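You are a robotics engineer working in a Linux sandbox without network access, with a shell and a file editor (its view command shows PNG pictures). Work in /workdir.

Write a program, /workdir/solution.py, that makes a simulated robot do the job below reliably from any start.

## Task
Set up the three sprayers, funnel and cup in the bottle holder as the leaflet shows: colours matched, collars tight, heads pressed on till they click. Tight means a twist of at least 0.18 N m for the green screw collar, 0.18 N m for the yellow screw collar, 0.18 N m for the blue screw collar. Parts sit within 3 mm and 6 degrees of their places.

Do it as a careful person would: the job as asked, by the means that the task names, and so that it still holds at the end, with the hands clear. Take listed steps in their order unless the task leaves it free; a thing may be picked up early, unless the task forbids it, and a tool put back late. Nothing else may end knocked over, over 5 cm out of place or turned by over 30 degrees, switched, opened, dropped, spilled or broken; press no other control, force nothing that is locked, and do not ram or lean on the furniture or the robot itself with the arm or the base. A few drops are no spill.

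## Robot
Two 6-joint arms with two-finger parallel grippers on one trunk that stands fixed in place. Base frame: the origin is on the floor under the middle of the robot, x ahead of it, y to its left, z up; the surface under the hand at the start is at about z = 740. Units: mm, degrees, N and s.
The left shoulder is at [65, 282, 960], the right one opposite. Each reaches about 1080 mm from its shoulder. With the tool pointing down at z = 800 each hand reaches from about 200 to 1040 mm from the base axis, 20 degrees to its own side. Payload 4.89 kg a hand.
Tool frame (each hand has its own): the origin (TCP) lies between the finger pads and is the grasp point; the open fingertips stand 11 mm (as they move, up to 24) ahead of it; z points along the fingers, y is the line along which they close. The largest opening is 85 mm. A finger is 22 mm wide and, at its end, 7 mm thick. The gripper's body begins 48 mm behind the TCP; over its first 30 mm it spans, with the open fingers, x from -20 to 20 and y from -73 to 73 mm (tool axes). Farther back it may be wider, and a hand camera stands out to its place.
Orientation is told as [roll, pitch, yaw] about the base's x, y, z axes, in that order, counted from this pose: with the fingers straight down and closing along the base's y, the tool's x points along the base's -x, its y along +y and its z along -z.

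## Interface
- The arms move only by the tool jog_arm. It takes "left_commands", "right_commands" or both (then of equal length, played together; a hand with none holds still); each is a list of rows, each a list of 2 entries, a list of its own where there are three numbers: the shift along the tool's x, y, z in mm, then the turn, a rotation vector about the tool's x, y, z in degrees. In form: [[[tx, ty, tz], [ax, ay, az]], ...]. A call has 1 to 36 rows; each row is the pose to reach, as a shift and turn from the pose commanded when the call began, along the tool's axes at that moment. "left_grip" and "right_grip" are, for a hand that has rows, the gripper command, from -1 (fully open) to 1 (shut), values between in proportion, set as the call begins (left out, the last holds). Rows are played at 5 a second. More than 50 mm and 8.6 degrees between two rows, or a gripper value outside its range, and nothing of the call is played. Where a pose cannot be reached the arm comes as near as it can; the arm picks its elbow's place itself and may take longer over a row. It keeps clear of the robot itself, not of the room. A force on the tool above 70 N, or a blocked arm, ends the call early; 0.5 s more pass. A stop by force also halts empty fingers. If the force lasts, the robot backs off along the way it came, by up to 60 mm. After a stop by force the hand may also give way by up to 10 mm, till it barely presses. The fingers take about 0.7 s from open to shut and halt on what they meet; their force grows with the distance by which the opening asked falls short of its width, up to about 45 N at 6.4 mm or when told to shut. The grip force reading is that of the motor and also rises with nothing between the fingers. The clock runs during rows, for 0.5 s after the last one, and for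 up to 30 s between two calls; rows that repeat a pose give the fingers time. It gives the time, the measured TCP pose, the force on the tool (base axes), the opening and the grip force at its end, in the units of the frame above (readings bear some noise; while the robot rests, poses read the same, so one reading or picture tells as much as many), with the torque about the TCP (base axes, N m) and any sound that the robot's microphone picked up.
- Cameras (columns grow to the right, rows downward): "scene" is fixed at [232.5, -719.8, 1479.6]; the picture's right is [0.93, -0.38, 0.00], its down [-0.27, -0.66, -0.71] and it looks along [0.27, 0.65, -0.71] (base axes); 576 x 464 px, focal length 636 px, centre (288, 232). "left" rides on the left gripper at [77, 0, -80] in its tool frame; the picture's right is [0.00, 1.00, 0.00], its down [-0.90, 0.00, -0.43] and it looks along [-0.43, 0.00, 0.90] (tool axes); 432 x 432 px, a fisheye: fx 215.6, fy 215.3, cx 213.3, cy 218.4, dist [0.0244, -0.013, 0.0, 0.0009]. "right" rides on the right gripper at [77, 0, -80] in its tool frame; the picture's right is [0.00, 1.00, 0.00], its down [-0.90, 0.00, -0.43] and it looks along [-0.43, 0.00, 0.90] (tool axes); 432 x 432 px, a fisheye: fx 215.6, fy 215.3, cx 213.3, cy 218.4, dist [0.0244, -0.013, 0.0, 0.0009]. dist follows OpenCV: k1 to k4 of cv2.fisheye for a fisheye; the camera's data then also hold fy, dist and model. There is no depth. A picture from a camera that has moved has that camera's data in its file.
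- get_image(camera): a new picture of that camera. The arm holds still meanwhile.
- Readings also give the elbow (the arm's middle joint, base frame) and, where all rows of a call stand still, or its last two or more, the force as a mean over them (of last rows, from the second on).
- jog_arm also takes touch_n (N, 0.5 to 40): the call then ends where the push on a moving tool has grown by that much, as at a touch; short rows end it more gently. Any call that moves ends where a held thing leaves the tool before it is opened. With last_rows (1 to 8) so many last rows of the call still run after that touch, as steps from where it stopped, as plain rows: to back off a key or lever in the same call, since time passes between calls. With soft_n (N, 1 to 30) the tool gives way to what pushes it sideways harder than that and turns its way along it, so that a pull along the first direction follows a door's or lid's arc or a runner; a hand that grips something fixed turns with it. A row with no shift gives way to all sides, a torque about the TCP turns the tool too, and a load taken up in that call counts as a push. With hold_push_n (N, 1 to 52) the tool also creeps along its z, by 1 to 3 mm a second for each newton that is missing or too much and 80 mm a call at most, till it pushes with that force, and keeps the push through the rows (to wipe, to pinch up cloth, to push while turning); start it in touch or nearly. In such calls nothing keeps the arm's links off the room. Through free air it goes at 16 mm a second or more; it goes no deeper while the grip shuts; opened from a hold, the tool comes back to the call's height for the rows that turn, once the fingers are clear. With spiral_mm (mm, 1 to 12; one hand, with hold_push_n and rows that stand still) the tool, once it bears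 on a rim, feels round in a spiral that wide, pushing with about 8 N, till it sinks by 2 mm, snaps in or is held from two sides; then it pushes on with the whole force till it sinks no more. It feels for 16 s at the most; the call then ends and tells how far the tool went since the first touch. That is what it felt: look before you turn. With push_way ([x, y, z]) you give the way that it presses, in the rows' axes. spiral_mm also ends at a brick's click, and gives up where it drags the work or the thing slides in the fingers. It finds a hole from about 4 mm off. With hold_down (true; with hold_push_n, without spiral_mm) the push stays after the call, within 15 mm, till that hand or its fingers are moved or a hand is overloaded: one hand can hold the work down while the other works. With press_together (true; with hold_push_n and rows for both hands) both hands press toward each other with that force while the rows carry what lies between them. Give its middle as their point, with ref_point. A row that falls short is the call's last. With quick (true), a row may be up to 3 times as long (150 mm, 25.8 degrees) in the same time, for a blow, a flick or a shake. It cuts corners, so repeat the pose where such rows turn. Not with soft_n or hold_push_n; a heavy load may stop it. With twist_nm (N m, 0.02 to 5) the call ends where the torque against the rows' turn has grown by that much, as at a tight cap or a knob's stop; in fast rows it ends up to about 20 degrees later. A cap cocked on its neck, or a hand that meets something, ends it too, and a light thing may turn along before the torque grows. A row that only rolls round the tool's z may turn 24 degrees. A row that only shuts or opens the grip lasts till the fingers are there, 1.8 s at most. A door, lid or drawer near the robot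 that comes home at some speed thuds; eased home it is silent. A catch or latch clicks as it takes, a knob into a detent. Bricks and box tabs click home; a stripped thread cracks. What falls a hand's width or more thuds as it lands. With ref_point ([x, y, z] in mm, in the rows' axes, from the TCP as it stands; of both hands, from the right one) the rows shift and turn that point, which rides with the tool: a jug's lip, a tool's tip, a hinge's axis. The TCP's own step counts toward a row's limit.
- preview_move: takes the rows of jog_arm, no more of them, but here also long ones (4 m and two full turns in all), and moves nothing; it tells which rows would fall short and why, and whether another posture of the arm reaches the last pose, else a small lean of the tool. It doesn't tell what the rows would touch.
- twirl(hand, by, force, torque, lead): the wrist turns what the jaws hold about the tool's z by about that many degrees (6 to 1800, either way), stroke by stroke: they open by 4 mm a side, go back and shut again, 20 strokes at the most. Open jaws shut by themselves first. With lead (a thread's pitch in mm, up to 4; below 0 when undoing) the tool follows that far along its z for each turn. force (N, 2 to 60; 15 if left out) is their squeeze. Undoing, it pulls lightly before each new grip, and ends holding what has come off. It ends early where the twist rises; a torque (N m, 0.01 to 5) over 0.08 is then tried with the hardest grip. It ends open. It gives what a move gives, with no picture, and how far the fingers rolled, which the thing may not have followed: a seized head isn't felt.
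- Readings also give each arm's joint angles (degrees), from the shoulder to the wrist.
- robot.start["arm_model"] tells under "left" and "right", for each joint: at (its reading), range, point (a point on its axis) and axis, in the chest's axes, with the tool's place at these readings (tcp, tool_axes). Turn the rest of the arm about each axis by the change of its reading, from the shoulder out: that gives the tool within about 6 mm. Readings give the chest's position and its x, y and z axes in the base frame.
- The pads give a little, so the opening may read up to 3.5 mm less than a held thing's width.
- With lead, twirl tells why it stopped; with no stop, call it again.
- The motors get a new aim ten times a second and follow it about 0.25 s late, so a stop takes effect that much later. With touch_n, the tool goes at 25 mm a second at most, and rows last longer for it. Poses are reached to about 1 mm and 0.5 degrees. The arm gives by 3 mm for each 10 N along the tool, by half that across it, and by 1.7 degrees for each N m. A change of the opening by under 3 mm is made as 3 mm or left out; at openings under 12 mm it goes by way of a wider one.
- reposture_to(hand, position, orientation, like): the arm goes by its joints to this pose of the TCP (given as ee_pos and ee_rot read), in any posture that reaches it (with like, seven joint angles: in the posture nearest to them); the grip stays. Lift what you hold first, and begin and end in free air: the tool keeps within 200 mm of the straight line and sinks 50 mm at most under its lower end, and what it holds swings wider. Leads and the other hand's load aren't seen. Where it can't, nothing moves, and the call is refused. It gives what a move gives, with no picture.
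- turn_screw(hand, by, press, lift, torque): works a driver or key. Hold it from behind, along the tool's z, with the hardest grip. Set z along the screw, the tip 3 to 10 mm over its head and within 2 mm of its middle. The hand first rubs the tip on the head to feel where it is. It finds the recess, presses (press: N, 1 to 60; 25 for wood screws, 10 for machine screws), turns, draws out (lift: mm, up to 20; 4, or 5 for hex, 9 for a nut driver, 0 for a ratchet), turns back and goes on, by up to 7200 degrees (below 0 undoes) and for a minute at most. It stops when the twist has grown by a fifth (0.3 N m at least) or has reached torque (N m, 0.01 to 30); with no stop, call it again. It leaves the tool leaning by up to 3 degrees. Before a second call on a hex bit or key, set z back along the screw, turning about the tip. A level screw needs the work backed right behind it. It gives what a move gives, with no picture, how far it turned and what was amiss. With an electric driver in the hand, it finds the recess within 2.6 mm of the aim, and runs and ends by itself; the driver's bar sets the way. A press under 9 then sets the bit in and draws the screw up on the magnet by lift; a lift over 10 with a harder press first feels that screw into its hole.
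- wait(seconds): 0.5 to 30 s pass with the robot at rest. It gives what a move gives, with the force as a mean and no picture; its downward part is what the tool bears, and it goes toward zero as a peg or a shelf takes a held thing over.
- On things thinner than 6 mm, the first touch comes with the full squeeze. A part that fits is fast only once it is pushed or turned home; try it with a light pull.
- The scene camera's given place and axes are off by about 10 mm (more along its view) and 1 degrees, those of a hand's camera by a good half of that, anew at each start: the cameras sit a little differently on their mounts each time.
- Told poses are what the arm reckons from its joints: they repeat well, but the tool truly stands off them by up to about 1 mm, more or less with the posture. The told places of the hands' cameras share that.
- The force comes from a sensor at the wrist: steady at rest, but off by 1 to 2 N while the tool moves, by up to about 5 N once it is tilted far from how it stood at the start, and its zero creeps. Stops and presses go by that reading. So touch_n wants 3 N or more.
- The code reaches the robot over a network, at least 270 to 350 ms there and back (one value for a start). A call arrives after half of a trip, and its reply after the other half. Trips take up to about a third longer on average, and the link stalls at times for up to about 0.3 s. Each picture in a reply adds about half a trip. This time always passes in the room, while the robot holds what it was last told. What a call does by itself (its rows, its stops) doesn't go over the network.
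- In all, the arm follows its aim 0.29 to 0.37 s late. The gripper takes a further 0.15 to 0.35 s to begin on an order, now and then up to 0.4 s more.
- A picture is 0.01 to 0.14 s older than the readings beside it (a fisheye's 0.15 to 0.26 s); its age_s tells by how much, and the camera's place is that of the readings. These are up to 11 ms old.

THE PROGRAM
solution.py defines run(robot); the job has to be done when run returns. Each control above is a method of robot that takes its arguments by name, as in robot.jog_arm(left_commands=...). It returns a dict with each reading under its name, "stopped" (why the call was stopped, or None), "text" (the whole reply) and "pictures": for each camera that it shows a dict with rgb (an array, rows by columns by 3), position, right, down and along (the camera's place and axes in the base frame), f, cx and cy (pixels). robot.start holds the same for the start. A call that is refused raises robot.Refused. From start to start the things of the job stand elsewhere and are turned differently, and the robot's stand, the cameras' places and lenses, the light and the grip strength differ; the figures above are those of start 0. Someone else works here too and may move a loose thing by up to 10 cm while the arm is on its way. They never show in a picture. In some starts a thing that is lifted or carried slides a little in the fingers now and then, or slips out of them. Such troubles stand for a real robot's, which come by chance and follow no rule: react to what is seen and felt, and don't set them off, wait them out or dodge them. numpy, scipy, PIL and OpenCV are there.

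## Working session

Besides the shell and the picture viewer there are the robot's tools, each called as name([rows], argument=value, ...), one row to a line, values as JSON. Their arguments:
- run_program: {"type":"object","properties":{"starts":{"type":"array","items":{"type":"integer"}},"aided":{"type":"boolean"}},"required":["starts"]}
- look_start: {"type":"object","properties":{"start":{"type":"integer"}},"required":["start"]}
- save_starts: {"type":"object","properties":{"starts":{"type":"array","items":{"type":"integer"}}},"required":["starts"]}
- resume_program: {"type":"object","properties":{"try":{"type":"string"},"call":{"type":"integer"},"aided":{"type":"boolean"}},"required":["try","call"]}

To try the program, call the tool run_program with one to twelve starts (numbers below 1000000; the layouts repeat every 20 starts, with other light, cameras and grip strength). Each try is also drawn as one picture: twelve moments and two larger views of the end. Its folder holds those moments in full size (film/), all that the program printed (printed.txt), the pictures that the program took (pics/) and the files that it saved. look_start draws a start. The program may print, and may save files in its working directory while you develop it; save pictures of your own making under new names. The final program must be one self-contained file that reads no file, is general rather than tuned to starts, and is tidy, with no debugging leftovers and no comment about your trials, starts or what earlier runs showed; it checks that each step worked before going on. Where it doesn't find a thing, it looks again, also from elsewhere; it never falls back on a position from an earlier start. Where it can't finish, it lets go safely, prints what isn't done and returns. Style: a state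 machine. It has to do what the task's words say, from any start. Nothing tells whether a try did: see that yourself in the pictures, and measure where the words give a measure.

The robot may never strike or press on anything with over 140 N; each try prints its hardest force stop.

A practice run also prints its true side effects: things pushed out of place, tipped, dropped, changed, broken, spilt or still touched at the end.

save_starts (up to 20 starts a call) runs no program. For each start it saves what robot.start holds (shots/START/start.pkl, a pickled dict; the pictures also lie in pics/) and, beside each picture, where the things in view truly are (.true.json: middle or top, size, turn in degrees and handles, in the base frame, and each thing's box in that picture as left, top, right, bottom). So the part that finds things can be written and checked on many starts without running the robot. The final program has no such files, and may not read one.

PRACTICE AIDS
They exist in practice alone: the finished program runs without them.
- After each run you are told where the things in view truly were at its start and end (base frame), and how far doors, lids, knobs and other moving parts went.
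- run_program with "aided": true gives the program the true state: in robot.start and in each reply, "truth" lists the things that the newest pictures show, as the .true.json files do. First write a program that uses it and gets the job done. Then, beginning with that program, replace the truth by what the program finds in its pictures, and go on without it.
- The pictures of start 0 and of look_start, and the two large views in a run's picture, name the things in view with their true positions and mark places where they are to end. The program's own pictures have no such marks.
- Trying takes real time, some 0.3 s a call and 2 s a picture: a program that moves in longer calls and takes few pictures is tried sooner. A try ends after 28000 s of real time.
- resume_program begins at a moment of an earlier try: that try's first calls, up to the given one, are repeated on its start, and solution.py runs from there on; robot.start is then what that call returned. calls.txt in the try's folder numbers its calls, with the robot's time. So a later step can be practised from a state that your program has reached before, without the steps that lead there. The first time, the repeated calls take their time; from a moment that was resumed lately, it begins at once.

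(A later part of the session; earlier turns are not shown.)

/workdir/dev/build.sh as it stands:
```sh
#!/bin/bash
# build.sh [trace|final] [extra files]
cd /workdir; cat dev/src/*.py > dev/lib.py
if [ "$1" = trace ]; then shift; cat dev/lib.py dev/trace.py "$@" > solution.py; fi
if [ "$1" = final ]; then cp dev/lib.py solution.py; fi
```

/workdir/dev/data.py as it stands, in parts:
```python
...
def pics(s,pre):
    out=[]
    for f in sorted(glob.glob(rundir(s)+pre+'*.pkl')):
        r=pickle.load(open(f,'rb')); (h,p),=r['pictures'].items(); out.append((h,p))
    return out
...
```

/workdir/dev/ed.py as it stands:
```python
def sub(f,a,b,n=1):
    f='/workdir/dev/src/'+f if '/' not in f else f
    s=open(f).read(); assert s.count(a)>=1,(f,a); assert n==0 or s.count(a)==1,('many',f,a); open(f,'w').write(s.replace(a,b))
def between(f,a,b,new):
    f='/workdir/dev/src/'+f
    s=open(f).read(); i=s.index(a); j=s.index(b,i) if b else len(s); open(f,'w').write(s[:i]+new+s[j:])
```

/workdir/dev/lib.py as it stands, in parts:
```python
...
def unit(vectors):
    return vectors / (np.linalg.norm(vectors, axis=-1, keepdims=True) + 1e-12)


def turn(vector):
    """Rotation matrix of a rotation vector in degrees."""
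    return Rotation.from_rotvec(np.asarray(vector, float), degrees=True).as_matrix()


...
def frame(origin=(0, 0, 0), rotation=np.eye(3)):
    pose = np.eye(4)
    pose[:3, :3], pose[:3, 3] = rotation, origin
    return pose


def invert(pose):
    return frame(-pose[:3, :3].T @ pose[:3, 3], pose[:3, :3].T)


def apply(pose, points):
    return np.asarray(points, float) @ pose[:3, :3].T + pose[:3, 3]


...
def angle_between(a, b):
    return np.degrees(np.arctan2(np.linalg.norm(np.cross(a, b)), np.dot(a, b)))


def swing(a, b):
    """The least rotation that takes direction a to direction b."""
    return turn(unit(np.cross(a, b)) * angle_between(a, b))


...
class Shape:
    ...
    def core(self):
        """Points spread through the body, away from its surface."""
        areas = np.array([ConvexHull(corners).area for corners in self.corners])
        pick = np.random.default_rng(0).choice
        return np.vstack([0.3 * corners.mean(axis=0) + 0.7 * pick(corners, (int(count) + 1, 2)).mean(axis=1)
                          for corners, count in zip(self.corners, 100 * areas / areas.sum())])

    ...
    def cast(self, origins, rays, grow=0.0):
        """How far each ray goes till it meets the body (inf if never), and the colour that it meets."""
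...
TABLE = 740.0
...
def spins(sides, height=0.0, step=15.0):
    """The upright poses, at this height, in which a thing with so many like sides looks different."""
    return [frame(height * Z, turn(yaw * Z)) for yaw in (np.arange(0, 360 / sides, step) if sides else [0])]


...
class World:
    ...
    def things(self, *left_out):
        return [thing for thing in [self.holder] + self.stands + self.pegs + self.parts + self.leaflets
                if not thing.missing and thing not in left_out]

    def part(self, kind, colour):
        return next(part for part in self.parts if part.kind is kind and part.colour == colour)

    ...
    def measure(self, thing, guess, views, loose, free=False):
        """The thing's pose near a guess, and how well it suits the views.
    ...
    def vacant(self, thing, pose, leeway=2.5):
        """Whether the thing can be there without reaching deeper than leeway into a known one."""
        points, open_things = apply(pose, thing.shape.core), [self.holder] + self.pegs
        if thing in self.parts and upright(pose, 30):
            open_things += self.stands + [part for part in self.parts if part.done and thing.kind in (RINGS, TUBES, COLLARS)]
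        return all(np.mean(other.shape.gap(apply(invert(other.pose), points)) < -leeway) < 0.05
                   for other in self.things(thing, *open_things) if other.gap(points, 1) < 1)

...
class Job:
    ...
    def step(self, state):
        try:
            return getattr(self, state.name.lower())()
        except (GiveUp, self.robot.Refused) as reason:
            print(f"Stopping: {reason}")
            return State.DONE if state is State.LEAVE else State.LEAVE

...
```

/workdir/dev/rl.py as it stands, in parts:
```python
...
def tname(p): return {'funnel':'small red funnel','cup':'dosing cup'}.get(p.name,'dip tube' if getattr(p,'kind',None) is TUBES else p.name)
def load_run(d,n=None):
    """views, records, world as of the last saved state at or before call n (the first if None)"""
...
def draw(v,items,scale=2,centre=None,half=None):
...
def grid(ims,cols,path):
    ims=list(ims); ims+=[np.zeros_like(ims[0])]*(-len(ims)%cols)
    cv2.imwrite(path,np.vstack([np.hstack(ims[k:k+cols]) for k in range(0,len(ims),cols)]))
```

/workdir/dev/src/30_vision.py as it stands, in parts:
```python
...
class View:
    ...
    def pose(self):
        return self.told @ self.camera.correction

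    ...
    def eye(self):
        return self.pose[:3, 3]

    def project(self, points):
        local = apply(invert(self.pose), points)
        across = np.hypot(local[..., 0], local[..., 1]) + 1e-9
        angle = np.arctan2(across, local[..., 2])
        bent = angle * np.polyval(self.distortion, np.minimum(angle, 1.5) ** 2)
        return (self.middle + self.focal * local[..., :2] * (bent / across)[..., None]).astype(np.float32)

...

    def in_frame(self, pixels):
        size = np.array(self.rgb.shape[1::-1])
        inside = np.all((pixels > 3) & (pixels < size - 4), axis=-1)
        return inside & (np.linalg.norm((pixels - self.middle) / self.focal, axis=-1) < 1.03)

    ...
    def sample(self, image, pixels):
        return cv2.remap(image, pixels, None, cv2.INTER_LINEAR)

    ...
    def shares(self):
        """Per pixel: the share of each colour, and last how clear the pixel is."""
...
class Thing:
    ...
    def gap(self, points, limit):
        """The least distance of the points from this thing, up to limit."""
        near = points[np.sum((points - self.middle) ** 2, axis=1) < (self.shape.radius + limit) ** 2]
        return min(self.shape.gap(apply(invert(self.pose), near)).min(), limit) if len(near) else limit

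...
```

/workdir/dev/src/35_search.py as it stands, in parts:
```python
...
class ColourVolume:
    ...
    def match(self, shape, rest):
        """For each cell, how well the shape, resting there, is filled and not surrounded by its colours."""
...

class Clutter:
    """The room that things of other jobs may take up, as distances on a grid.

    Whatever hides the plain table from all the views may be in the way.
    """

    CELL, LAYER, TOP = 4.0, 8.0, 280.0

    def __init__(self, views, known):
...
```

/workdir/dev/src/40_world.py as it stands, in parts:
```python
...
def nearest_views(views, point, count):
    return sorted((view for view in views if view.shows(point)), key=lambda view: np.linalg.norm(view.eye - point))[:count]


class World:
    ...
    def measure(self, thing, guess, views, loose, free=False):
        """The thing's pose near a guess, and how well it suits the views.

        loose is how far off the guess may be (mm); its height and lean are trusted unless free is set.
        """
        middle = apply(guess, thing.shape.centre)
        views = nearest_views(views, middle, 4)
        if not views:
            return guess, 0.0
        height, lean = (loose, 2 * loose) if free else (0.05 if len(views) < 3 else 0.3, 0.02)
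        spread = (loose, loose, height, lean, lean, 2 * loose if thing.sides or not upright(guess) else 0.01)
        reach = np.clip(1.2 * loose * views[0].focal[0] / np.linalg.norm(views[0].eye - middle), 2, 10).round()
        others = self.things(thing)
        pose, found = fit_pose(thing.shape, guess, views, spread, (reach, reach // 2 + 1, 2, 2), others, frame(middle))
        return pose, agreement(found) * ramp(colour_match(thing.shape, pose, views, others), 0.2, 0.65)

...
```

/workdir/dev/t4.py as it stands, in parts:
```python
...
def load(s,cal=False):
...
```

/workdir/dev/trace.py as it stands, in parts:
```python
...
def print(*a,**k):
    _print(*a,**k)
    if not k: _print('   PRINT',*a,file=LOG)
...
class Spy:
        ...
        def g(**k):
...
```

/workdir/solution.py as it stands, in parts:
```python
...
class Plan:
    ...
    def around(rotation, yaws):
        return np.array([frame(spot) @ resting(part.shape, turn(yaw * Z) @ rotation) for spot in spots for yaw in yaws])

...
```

```bash
cd /workdir/dev && python - <<'E'
from ed import *
sub('30_vision.py','''    def in_frame(self, pixels):''','''    def expected(self, things):
        """Per pixel: how far off the nearest of these things is, and its colour (-1 if there is none)."""
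        rays = self.rays.reshape(-1, 3) @ self.pose[:3, :3].T
        depths, colours = np.swapaxes([thing.shape.cast(apply(invert(thing.pose), self.eye), rays @ thing.pose[:3, :3], 1.0)
                                       for thing in things], 0, 1)
        colour = np.where(np.isinf(depths.min(axis=0)), -1, colours[depths.argmin(axis=0), np.arange(len(rays))])
        return [cv2.resize(layer.reshape(self.rays.shape[:2]).astype(np.float32), self.rgb.shape[1::-1],
                           interpolation=cv2.INTER_NEAREST) for layer in (np.minimum(depths.min(axis=0), 1e4), colour)]

    def in_frame(self, pixels):''')
sub('35_search.py','''class Clutter:''','''def wedged_guesses(shape, rotations, views, known, around, count):
    """Poses, at any height, in which the shape accounts best for colours that the known things do not account for."""
    cell, size, colours = 3.0, (130, 130, 80), list(dict.fromkeys(shape.colours))[:2]
    origin = np.append(around[:2] - cell * size[0] / 2, TABLE - 24)
    cells = origin + cell * np.indices(size).reshape(3, size[0], -1).transpose(1, 2, 0)
    total = np.zeros(cells.shape[:2] + (2 * len(colours),), np.float32)
    for view in views:
        (depth, expected), shares, pixels = view.expected(known), view.shares(), view.project(cells)
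        explained = shares[..., colours] * (expected[..., None] == colours)
        layers = np.dstack([shares[..., colours] - explained, shares[..., -1:] - explained])
        total += view.sample(layers, pixels) * (view.sample(depth, pixels) + 3 > np.linalg.norm(cells - view.eye, axis=2))[..., None]
    stray = (total[..., :len(colours)] / (total[..., len(colours):] + 0.7)).reshape(*size, -1)
    lumps = ndimage.gaussian_filter(stray[..., 0], 2.5) * (np.arange(size[2]) >= 8)
    peaks = np.argwhere((lumps == ndimage.maximum_filter(lumps, 11)) & (lumps > 0.6 * lumps.max()))

    bodies = [shape.core[shape.gap(shape.core, shape.colours == colour) < 0] for colour in colours]
    middle = bodies[0].mean(axis=0)
    shell = bodies[0] + 12 * unit(bodies[0] - middle)
    shell = shell[shape.gap(shell, shape.colours == colours[0]) > 3]
    terms = [(bodies[0], 0, 1.0), (shell, 0, -1.0)] + [(body, 1, 0.5) for body in bodies[1:]]
    strides, shifts, found = np.array([size[1] * size[2], size[2], 1]), 2 * np.indices((5, 5, 5)).reshape(3, -1).T - 4, []
    for peak in sorted(peaks, key=lambda peak: -lumps[tuple(peak)])[:3]:
        for rotation in rotations:
            scores = sum(weight * stray.reshape(-1, len(colours))[:, layer].take(
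                ((peak + shifts) @ strides)[:, None] + np.round((points - middle) @ rotation.T / cell).astype(int) @ strides,
                mode="clip").mean(axis=1) for points, layer, weight in terms)
            found.append((scores.max(), frame(origin + cell * (peak + shifts[scores.argmax()]) - rotation @ middle, rotation)))
    return [pose for _, pose in sorted(found, key=lambda match: -match[0])[:count]]


class Clutter:''')
E
sed -i 's/stray.reshape(-1, len(colours))\[:, layer\].take(/flat[layer].take(/; s/^    bodies = \[shape.core/    flat = np.ascontiguousarray(stray.reshape(-1, len(colours)).T)\n    bodies = [shape.core/' src/35_search.py
bash build.sh; cat > t25.py <<'E'
# t25.py RUN part [skip]: the search at any height
from rl import *
def any_way(sides):
    k=np.arange(150); z=1-(2*k+1)/150; dirs=np.column_stack([np.sqrt(1-z*z)*np.cos(2.4*k),np.sqrt(1-z*z)*np.sin(2.4*k),z])
    return [swing(Z,d)@s[:3,:3] for d in dirs for s in spins(sides,step=22.5)]
ims=[]
for arg in sys.argv[1:]:
    run,name,*rest=arg.split(':'); run='../runs/'+run; skip=int(rest[0]) if rest else 0
    R=pickle.load(open(run+'/pics.pkl','rb'))
    idx=[i for i,r in enumerate(R) if r['state']=='SEARCH' and r['part']==name][skip:skip+4]
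    V,R,W=load_run(run,R[idx[0]]['n']); part=[p for p in W.parts if p.name==name][0]; part.tries=1; part.missing=True
    views=[V[i] for i in idx]; t=time.time()
    spot=np.median([v.eye+d*(TABLE+20-v.eye[2])/d[2] for v in views for d in [v.tool[:3,:3]@np.array([-.3,0,.954])]],axis=0)
    G=wedged_guesses(part.shape,any_way(part.sides),views,W.things(part),spot,60); t1=time.time()-t
    F=[(k,*W.measure(part,g,views,7,True)) for k,g in enumerate(G)]
    F=sorted(F,key=lambda f:-f[2])[:8]
    F=sorted([(k,*W.measure(part,W.measure(part,p,views,5,True)[0],views,3,True)) for k,p,s in F],key=lambda f:-f[2])
    tr=[(t_['centre'],t_.get('yaw'),t_.get('tilt')) for t_ in R[idx[0]]['truth'] if t_['name']==tname(part)]
    print(arg,tr,'%.0f %.0fs'%(t1,time.time()-t))
    for k,p,s in F[:3]: print('    ',k,apply(p,part.shape.centre).round(),'tilt %.0f'%angle_between(p[:3,2],Z),'%.2f'%s,W.vacant(part,p))
    ims+=[draw(v,[(part.shape,F[0][1])],3,apply(F[0][1],part.shape.centre),55) for v in views]
grid(ims,4,'/workdir/v/a.png')
E
OMP_NUM_THREADS=1 python t25.py "018_start5:yellow spray head" "018_start9:yellow spray head" "018_start1:yellow bottle"
```

```text
018_start5:yellow spray head [([767.0, 52.0, 863.0], 42.0, 97)] 4 14s
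     1 [766.  51. 864.] tilt 96 0.79 True
     17 [766.  51. 863.] tilt 96 0.77 True
     6 [766.  50. 864.] tilt 88 0.43 True
018_start9:yellow spray head [([643.0, -143.0, 818.0], 59.0, 119)] 4 15s
     33 [ 637. -153.  815.] tilt 94 0.40 True
     42 [ 642. -151.  818.] tilt 101 0.39 True
     29 [ 641. -149.  820.] tilt 112 0.37 True
018_start1:yellow bottle [([779.0, 2.0, 775.0], 90.0, 78)] 3 10s
     49 [756.   5. 754.] tilt 138 0.24 True
     29 [736.  10. 777.] tilt 160 0.23 True
     8 [739.   3. 777.] tilt 174 0.22 True
```

View /workdir/v/a.png

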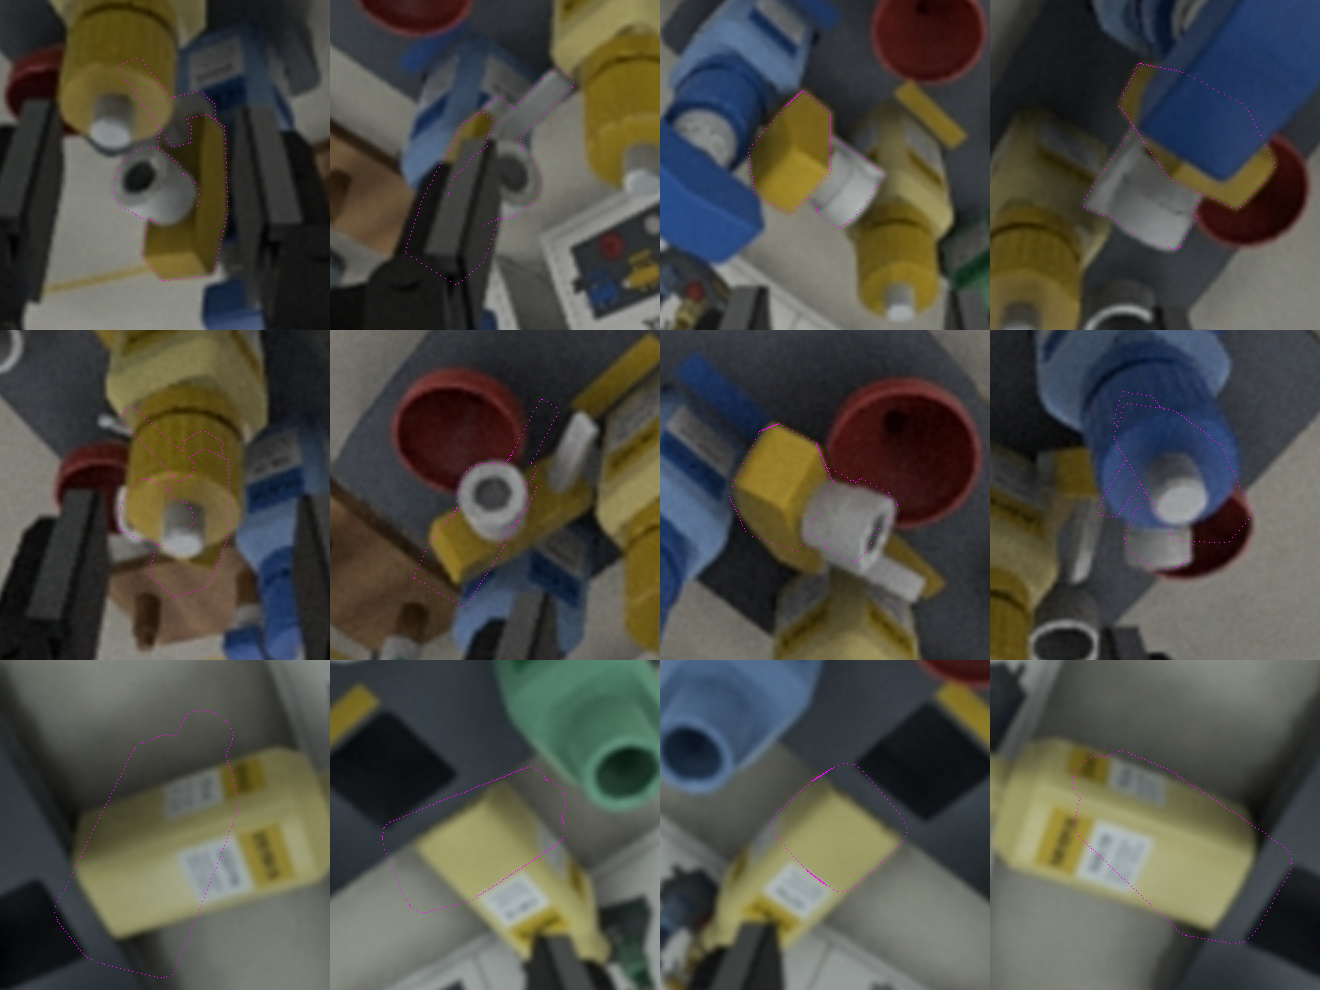

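```bash
cd /workdir/dev && python - <<'E'
from ed import *
between('35_search.py','def wedged_guesses','class Clutter:','''class StrayColours:
    """Where, around a point, the views show a shape's colours although no known thing accounts for them."""

    CELL, SIZE = 3.0, np.array([130, 130, 76])

    def __init__(self, shape, views, known, around):
        colours = list(dict.fromkeys(shape.colours))[:2]
        self.origin = np.append(around[:2] - self.CELL * self.SIZE[:2] / 2, TABLE - 12)
        cells = self.origin + self.CELL * np.indices(self.SIZE).reshape(3, self.SIZE[0], -1).transpose(1, 2, 0)
        total = 0
        for view in views:
            (depth, expected), shares, pixels = view.expected(known), view.shares(), view.project(cells)
            explained = shares[..., colours] * (expected[..., None] == colours)
            visible = view.sample(depth, pixels) + 3 > np.linalg.norm(cells - view.eye, axis=2)
            total += view.sample(np.dstack([shares[..., colours] - explained, shares[..., -1:] - explained]), pixels) * visible[..., None]
        self.shares = (total[..., :len(colours)] / (total[..., len(colours):] + 0.7)).reshape(*self.SIZE, -1)
        self.shares[:, :, :4] = 0

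        bodies = [shape.core[shape.gap(shape.core, shape.colours == colour) < 0] for colour in colours]
        self.middle = bodies[0].mean(axis=0)
        shell = np.vstack([bodies[0] + 12 * way for way in (X, -X, Y, -Y, Z, -Z)])
        shell = shell[shape.gap(shell, shape.colours == colours[0]) > 4][::3]
        terms = [(bodies[0], 0, 1.0), (shell, 0, -1.0)] + [(body, 1, 0.5) for body in bodies[1:]]
        self.probes = np.vstack([points for points, _, _ in terms]) - self.middle
        self.layers, self.weights = np.array([(layer, weight / len(points)) for points, layer, weight in terms for _ in points]).T

    def match(self, middles, rotations):
        """How well the shape is filled, and not surrounded, by those colours in each of these poses."""
        points = middles[:, None] + self.probes @ rotations.transpose(0, 2, 1)
        index = np.clip(np.round((points - self.origin) / self.CELL).astype(int), 0, self.SIZE - 1)
        return self.shares[(*np.moveaxis(index, 2, 0), self.layers.astype(int))] @ self.weights

    def candidates(self, count):
        """Poses at any height and angle that match well, the best first; random ones are improved step by step."""
        random = np.random.default_rng(0)
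        lumps = ndimage.gaussian_filter(self.shares[..., 0].astype(float), 2).ravel() ** 4 + 1e-12
        cells = np.unravel_index(random.choice(len(lumps), 100 * count, p=lumps / lumps.sum()), self.SIZE)
        middles, rotations = self.origin + self.CELL * np.column_stack(cells), Rotation.random(100 * count, random).as_matrix()
        scores = self.match(middles, rotations)
        middles, rotations, scores = (array[np.argsort(-scores)[:count]] for array in (middles, rotations, scores))
        for size in np.geomspace(4, 0.7, 250):
            trial = middles + random.normal(0, size, (count, 3)), turn(random.normal(0, 3 * size, (count, 3))) @ rotations
            better = (tried := self.match(*trial)) > scores
            middles[better], rotations[better], scores[better] = trial[0][better], trial[1][better], tried[better]
        return [frame(middles[k] - rotations[k] @ self.middle, rotations[k]) for k in np.argsort(-scores)]


''')
sub('40_world.py','views = nearest_views(views, middle, 4)\n        if not views:','views = nearest_views(views, middle, 8 if free else 4)\n        if not views:')
sub('/workdir/dev/t25.py','G=wedged_guesses(part.shape,any_way(part.sides),views,W.things(part),spot,60)','G=[g for g in StrayColours(part.shape,views,W.things(part),spot).candidates(200) if W.vacant(part,g,6)][:60]')
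E
bash build.sh; OMP_NUM_THREADS=1 python t25.py "018_start5:yellow spray head" "018_start9:yellow spray head" "018_start1:yellow bottle" "014_start11:green screw collar" "014_start7:green screw collar" "014_start11:yellow dip tube"
```

```text
018_start5:yellow spray head [([767.0, 52.0, 863.0], 42.0, 97)] 4 13s
     1 [766.  51. 864.] tilt 96 0.79 True
     4 [766.  51. 864.] tilt 96 0.78 True
     7 [766.  51. 864.] tilt 96 0.78 True
018_start9:yellow spray head [([643.0, -143.0, 818.0], 59.0, 119)] 3 13s
     28 [ 642. -143.  818.] tilt 117 0.84 True
     37 [ 642. -143.  818.] tilt 118 0.83 True
     35 [ 642. -143.  818.] tilt 117 0.83 True
018_start1:yellow bottle [([779.0, 2.0, 775.0], 90.0, 78)] 3 10s
     50 [757.   4. 765.] tilt 97 0.38 True
     53 [802.   1. 784.] tilt 141 0.23 True
     31 [734.  -1. 775.] tilt 144 0.22 True
014_start11:green screw collar [([665.0, 43.0, 797.0], 143.0, 90)] 3 11s
     38 [664.  43. 797.] tilt 90 0.90 True
     39 [664.  43. 797.] tilt 90 0.90 True
     30 [664.  43. 797.] tilt 90 0.90 True
014_start7:green screw collar [([691.0, 37.0, 796.0], -139.0, 134)] 3 7s
     46 [902. -49. 794.] tilt 122 0.35 False
     52 [902. -49. 794.] tilt 122 0.35 False
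     45 [902. -49. 794.] tilt 122 0.34 False
014_start11:yellow dip tube [([661.0, 288.0, 811.0], -72.0, 0), ([749.0, 262.0, 748.0], -76.0, 86), ([679.0, 90.0, 816.0], -88.0, 0)] 4 5s
     23 [ 585. -118.  909.] tilt 69 0.46 True
     12 [ 589. -128.  912.] tilt 73 0.40 True
     24 [ 588. -120.  911.] tilt 71 0.36 True
```

```bash
cd /workdir/dev && cat >> t25.py <<'E'
if len(sys.argv)==2:
    S=StrayColours(part.shape,views,W.things(part),spot); G=S.candidates(200)
    print([(apply(g,part.shape.centre).round().tolist(),round(angle_between(g[:3,2],Z)),W.vacant(part,g,6),round(float(S.match(apply(g,S.middle)[None],g[None,:3,:3])[0]),2)) for g in G[:200:14]])
    c=np.array(tr[0][0]); i=((c-S.origin)/3).round().astype(int)
    sl=[S.shares[...,0].max(axis=2),S.shares[:,:,i[2],0],np.pad(S.shares[:,i[1],:,0],((0,0),(0,54))),np.pad(S.shares[i[0],:,:,0],((0,0),(0,54)))]
    grid([draw(v,[(part.shape,G[0])],3,c,65) for v in views]+[cv2.cvtColor(cv2.resize((s*255).astype(np.uint8),(390,390)),cv2.COLOR_GRAY2BGR) for s in sl],4,'/workdir/v/a.png')
E
export OMP_NUM_THREADS=1; python t25.py "014_start7:green screw collar"; cp ../v/a.png ../v/b.png;  python t25.py "018_start1:yellow bottle"; python -c "
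import cv2,numpy as np; cv2.imwrite('../v/a.png',np.vstack([cv2.imread('../v/b.png'),cv2.imread('../v/a.png')]))"
```

```text
014_start7:green screw collar [([691.0, 37.0, 796.0], -139.0, 134)] 3 8s
     46 [902. -49. 794.] tilt 122 0.35 False
     52 [902. -49. 794.] tilt 122 0.35 False
     45 [902. -49. 794.] tilt 122 0.34 False
[([701.0, 136.0, 790.0], 30, True, 0.82), ([698.0, 137.0, 791.0], 48, True, 0.78), ([698.0, 138.0, 796.0], 34, True, 0.76), ([695.0, 138.0, 797.0], 74, True, 0.72), ([896.0, -44.0, 795.0], 105, True, 0.69), ([900.0, -48.0, 792.0], 118, True, 0.68), ([899.0, -52.0, 793.0], 140, True, 0.67), ([898.0, -43.0, 794.0], 108, True, 0.66), ([900.0, -52.0, 792.0], 121, True, 0.65), ([896.0, -46.0, 795.0], 135, True, 0.64), ([899.0, -46.0, 798.0], 61, True, 0.63), ([901.0, -43.0, 797.0], 21, True, 0.63), ([678.0, 37.0, 795.0], 66, True, 0.62), ([689.0, 28.0, 803.0], 72, True, 0.6), ([896.0, -46.0, 793.0], 106, True, 0.58)]
018_start1:yellow bottle [([779.0, 2.0, 775.0], 90.0, 78)] 2 7s
     50 [757.   4. 765.] tilt 97 0.38 True
     53 [802.   1. 784.] tilt 141 0.23 True
     31 [734.  -1. 775.] tilt 144 0.22 True
[([735.0, 1.0, 784.0], 136, True, 0.64), ([736.0, 3.0, 778.0], 132, True, 0.62), ([736.0, 4.0, 776.0], 131, True, 0.62), ([738.0, -2.0, 779.0], 136, True, 0.6), ([736.0, 8.0, 777.0], 140, True, 0.6), ([799.0, 3.0, 784.0], 18, True, 0.59), ([737.0, 5.0, 780.0], 130, True, 0.58), ([745.0, -2.0, 761.0], 72, True, 0.57), ([737.0, -6.0, 772.0], 144, True, 0.57), ([740.0, 1.0, 768.0], 50, True, 0.56), ([795.0, 2.0, 788.0], 148, True, 0.55), ([739.0, 9.0, 761.0], 56, True, 0.54), ([737.0, -1.0, 762.0], 74, True, 0.53), ([739.0, -1.0, 788.0], 174, True, 0.52), ([802.0, 3.0, 780.0], 57, True, 0.51)]
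```

View /workdir/v/a.png

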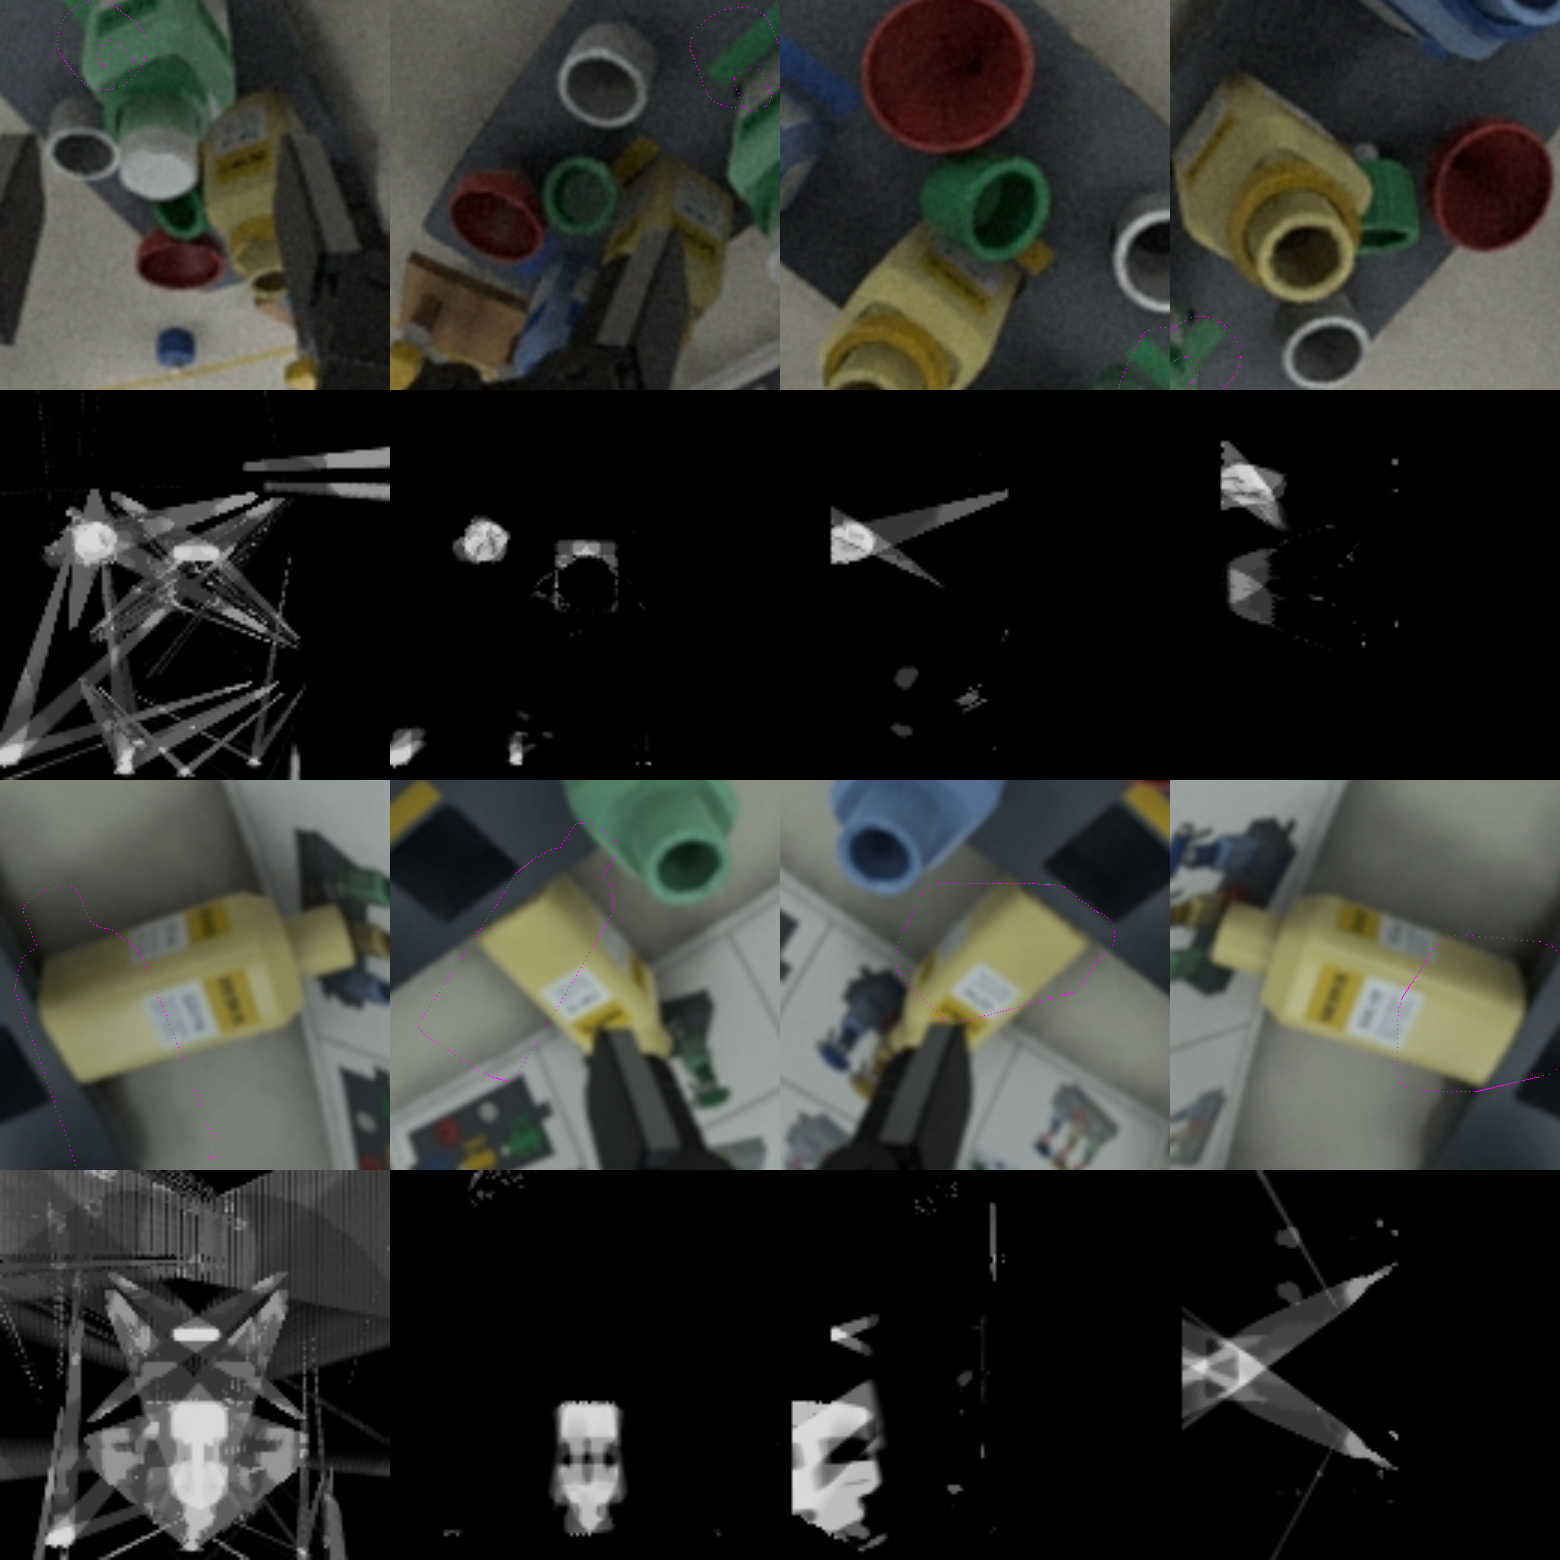

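```bash
cd /workdir/dev && python - <<'E'
from ed import *
between('35_search.py','        bodies = [shape.core[shape.gap','        self.probes = np.vstack','''        cloud = np.random.default_rng(0).uniform(shape.points.min(axis=0) - 9, shape.points.max(axis=0) + 9, (9000, 3))
        gaps = [shape.gap(cloud, shape.colours == colour) for colour in colours]
        terms = [(cloud[gaps[0] < 0][:250], 0, 1.0), (cloud[np.abs(gaps[0] - 5.5) < 3][:250], 0, -1.0)]
        terms += [(cloud[gap < 0][:100], 1, 0.4) for gap in gaps[1:]]
        self.middle = terms[0][0].mean(axis=0)
''')
sub('35_search.py','100 * count','50 * count',0)
E
bash build.sh; OMP_NUM_THREADS=1 python t25.py "018_start5:yellow spray head" "018_start9:yellow spray head" "018_start1:yellow bottle" "014_start11:green screw collar" "014_start7:green screw collar" "018_start0:green spray head" "018_start13:green screw collar" "018_start15:yellow neck ring" "018_start0:funnel" | awk 'NR%4==1||NR%4==2||NR%4==3'
```

```text
018_start5:yellow spray head [([767.0, 52.0, 863.0], 42.0, 97)] 5 14s
     33 [766.  51. 864.] tilt 96 0.80 True
     6 [766.  51. 864.] tilt 96 0.79 True
018_start9:yellow spray head [([643.0, -143.0, 818.0], 59.0, 119)] 6 16s
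     41 [ 642. -143.  818.] tilt 118 0.83 True
     50 [ 642. -143.  818.] tilt 116 0.79 True
018_start1:yellow bottle [([779.0, 2.0, 775.0], 90.0, 78)] 5 11s
     46 [755.   2. 769.] tilt 96 0.55 True
     36 [755.   2. 769.] tilt 95 0.53 True
014_start11:green screw collar [([665.0, 43.0, 797.0], 143.0, 90)] 5 11s
     37 [664.  43. 797.] tilt 90 0.89 True
     23 [664.  43. 797.] tilt 90 0.89 True
014_start7:green screw collar [([691.0, 37.0, 796.0], -139.0, 134)] 5 10s
     48 [690.  33. 796.] tilt 125 0.68 True
     34 [690.  33. 796.] tilt 125 0.67 True
018_start0:green spray head [([796.0, -109.0, 751.0], 104.0, 91)] 5 12s
     44 [ 796. -108.  753.] tilt 90 0.82 True
     30 [ 796. -108.  753.] tilt 90 0.82 True
018_start13:green screw collar [([629.0, -110.0, 796.0], 24.0, 134)] 5 12s
     56 [ 629. -109.  797.] tilt 134 0.84 True
     27 [ 629. -109.  797.] tilt 133 0.83 True
018_start15:yellow neck ring [([562.0, -50.0, 745.0], -131.0, 180)] 4 10s
     30 [563. -50. 744.] tilt 3 0.76 True
     39 [563. -50. 743.] tilt 176 0.74 True
018_start0:funnel [([516.0, -64.0, 771.0], -115.0, 0)] 5 10s
     27 [516. -63. 821.] tilt 179 0.71 True
     25 [516. -63. 821.] tilt 179 0.71 True
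```

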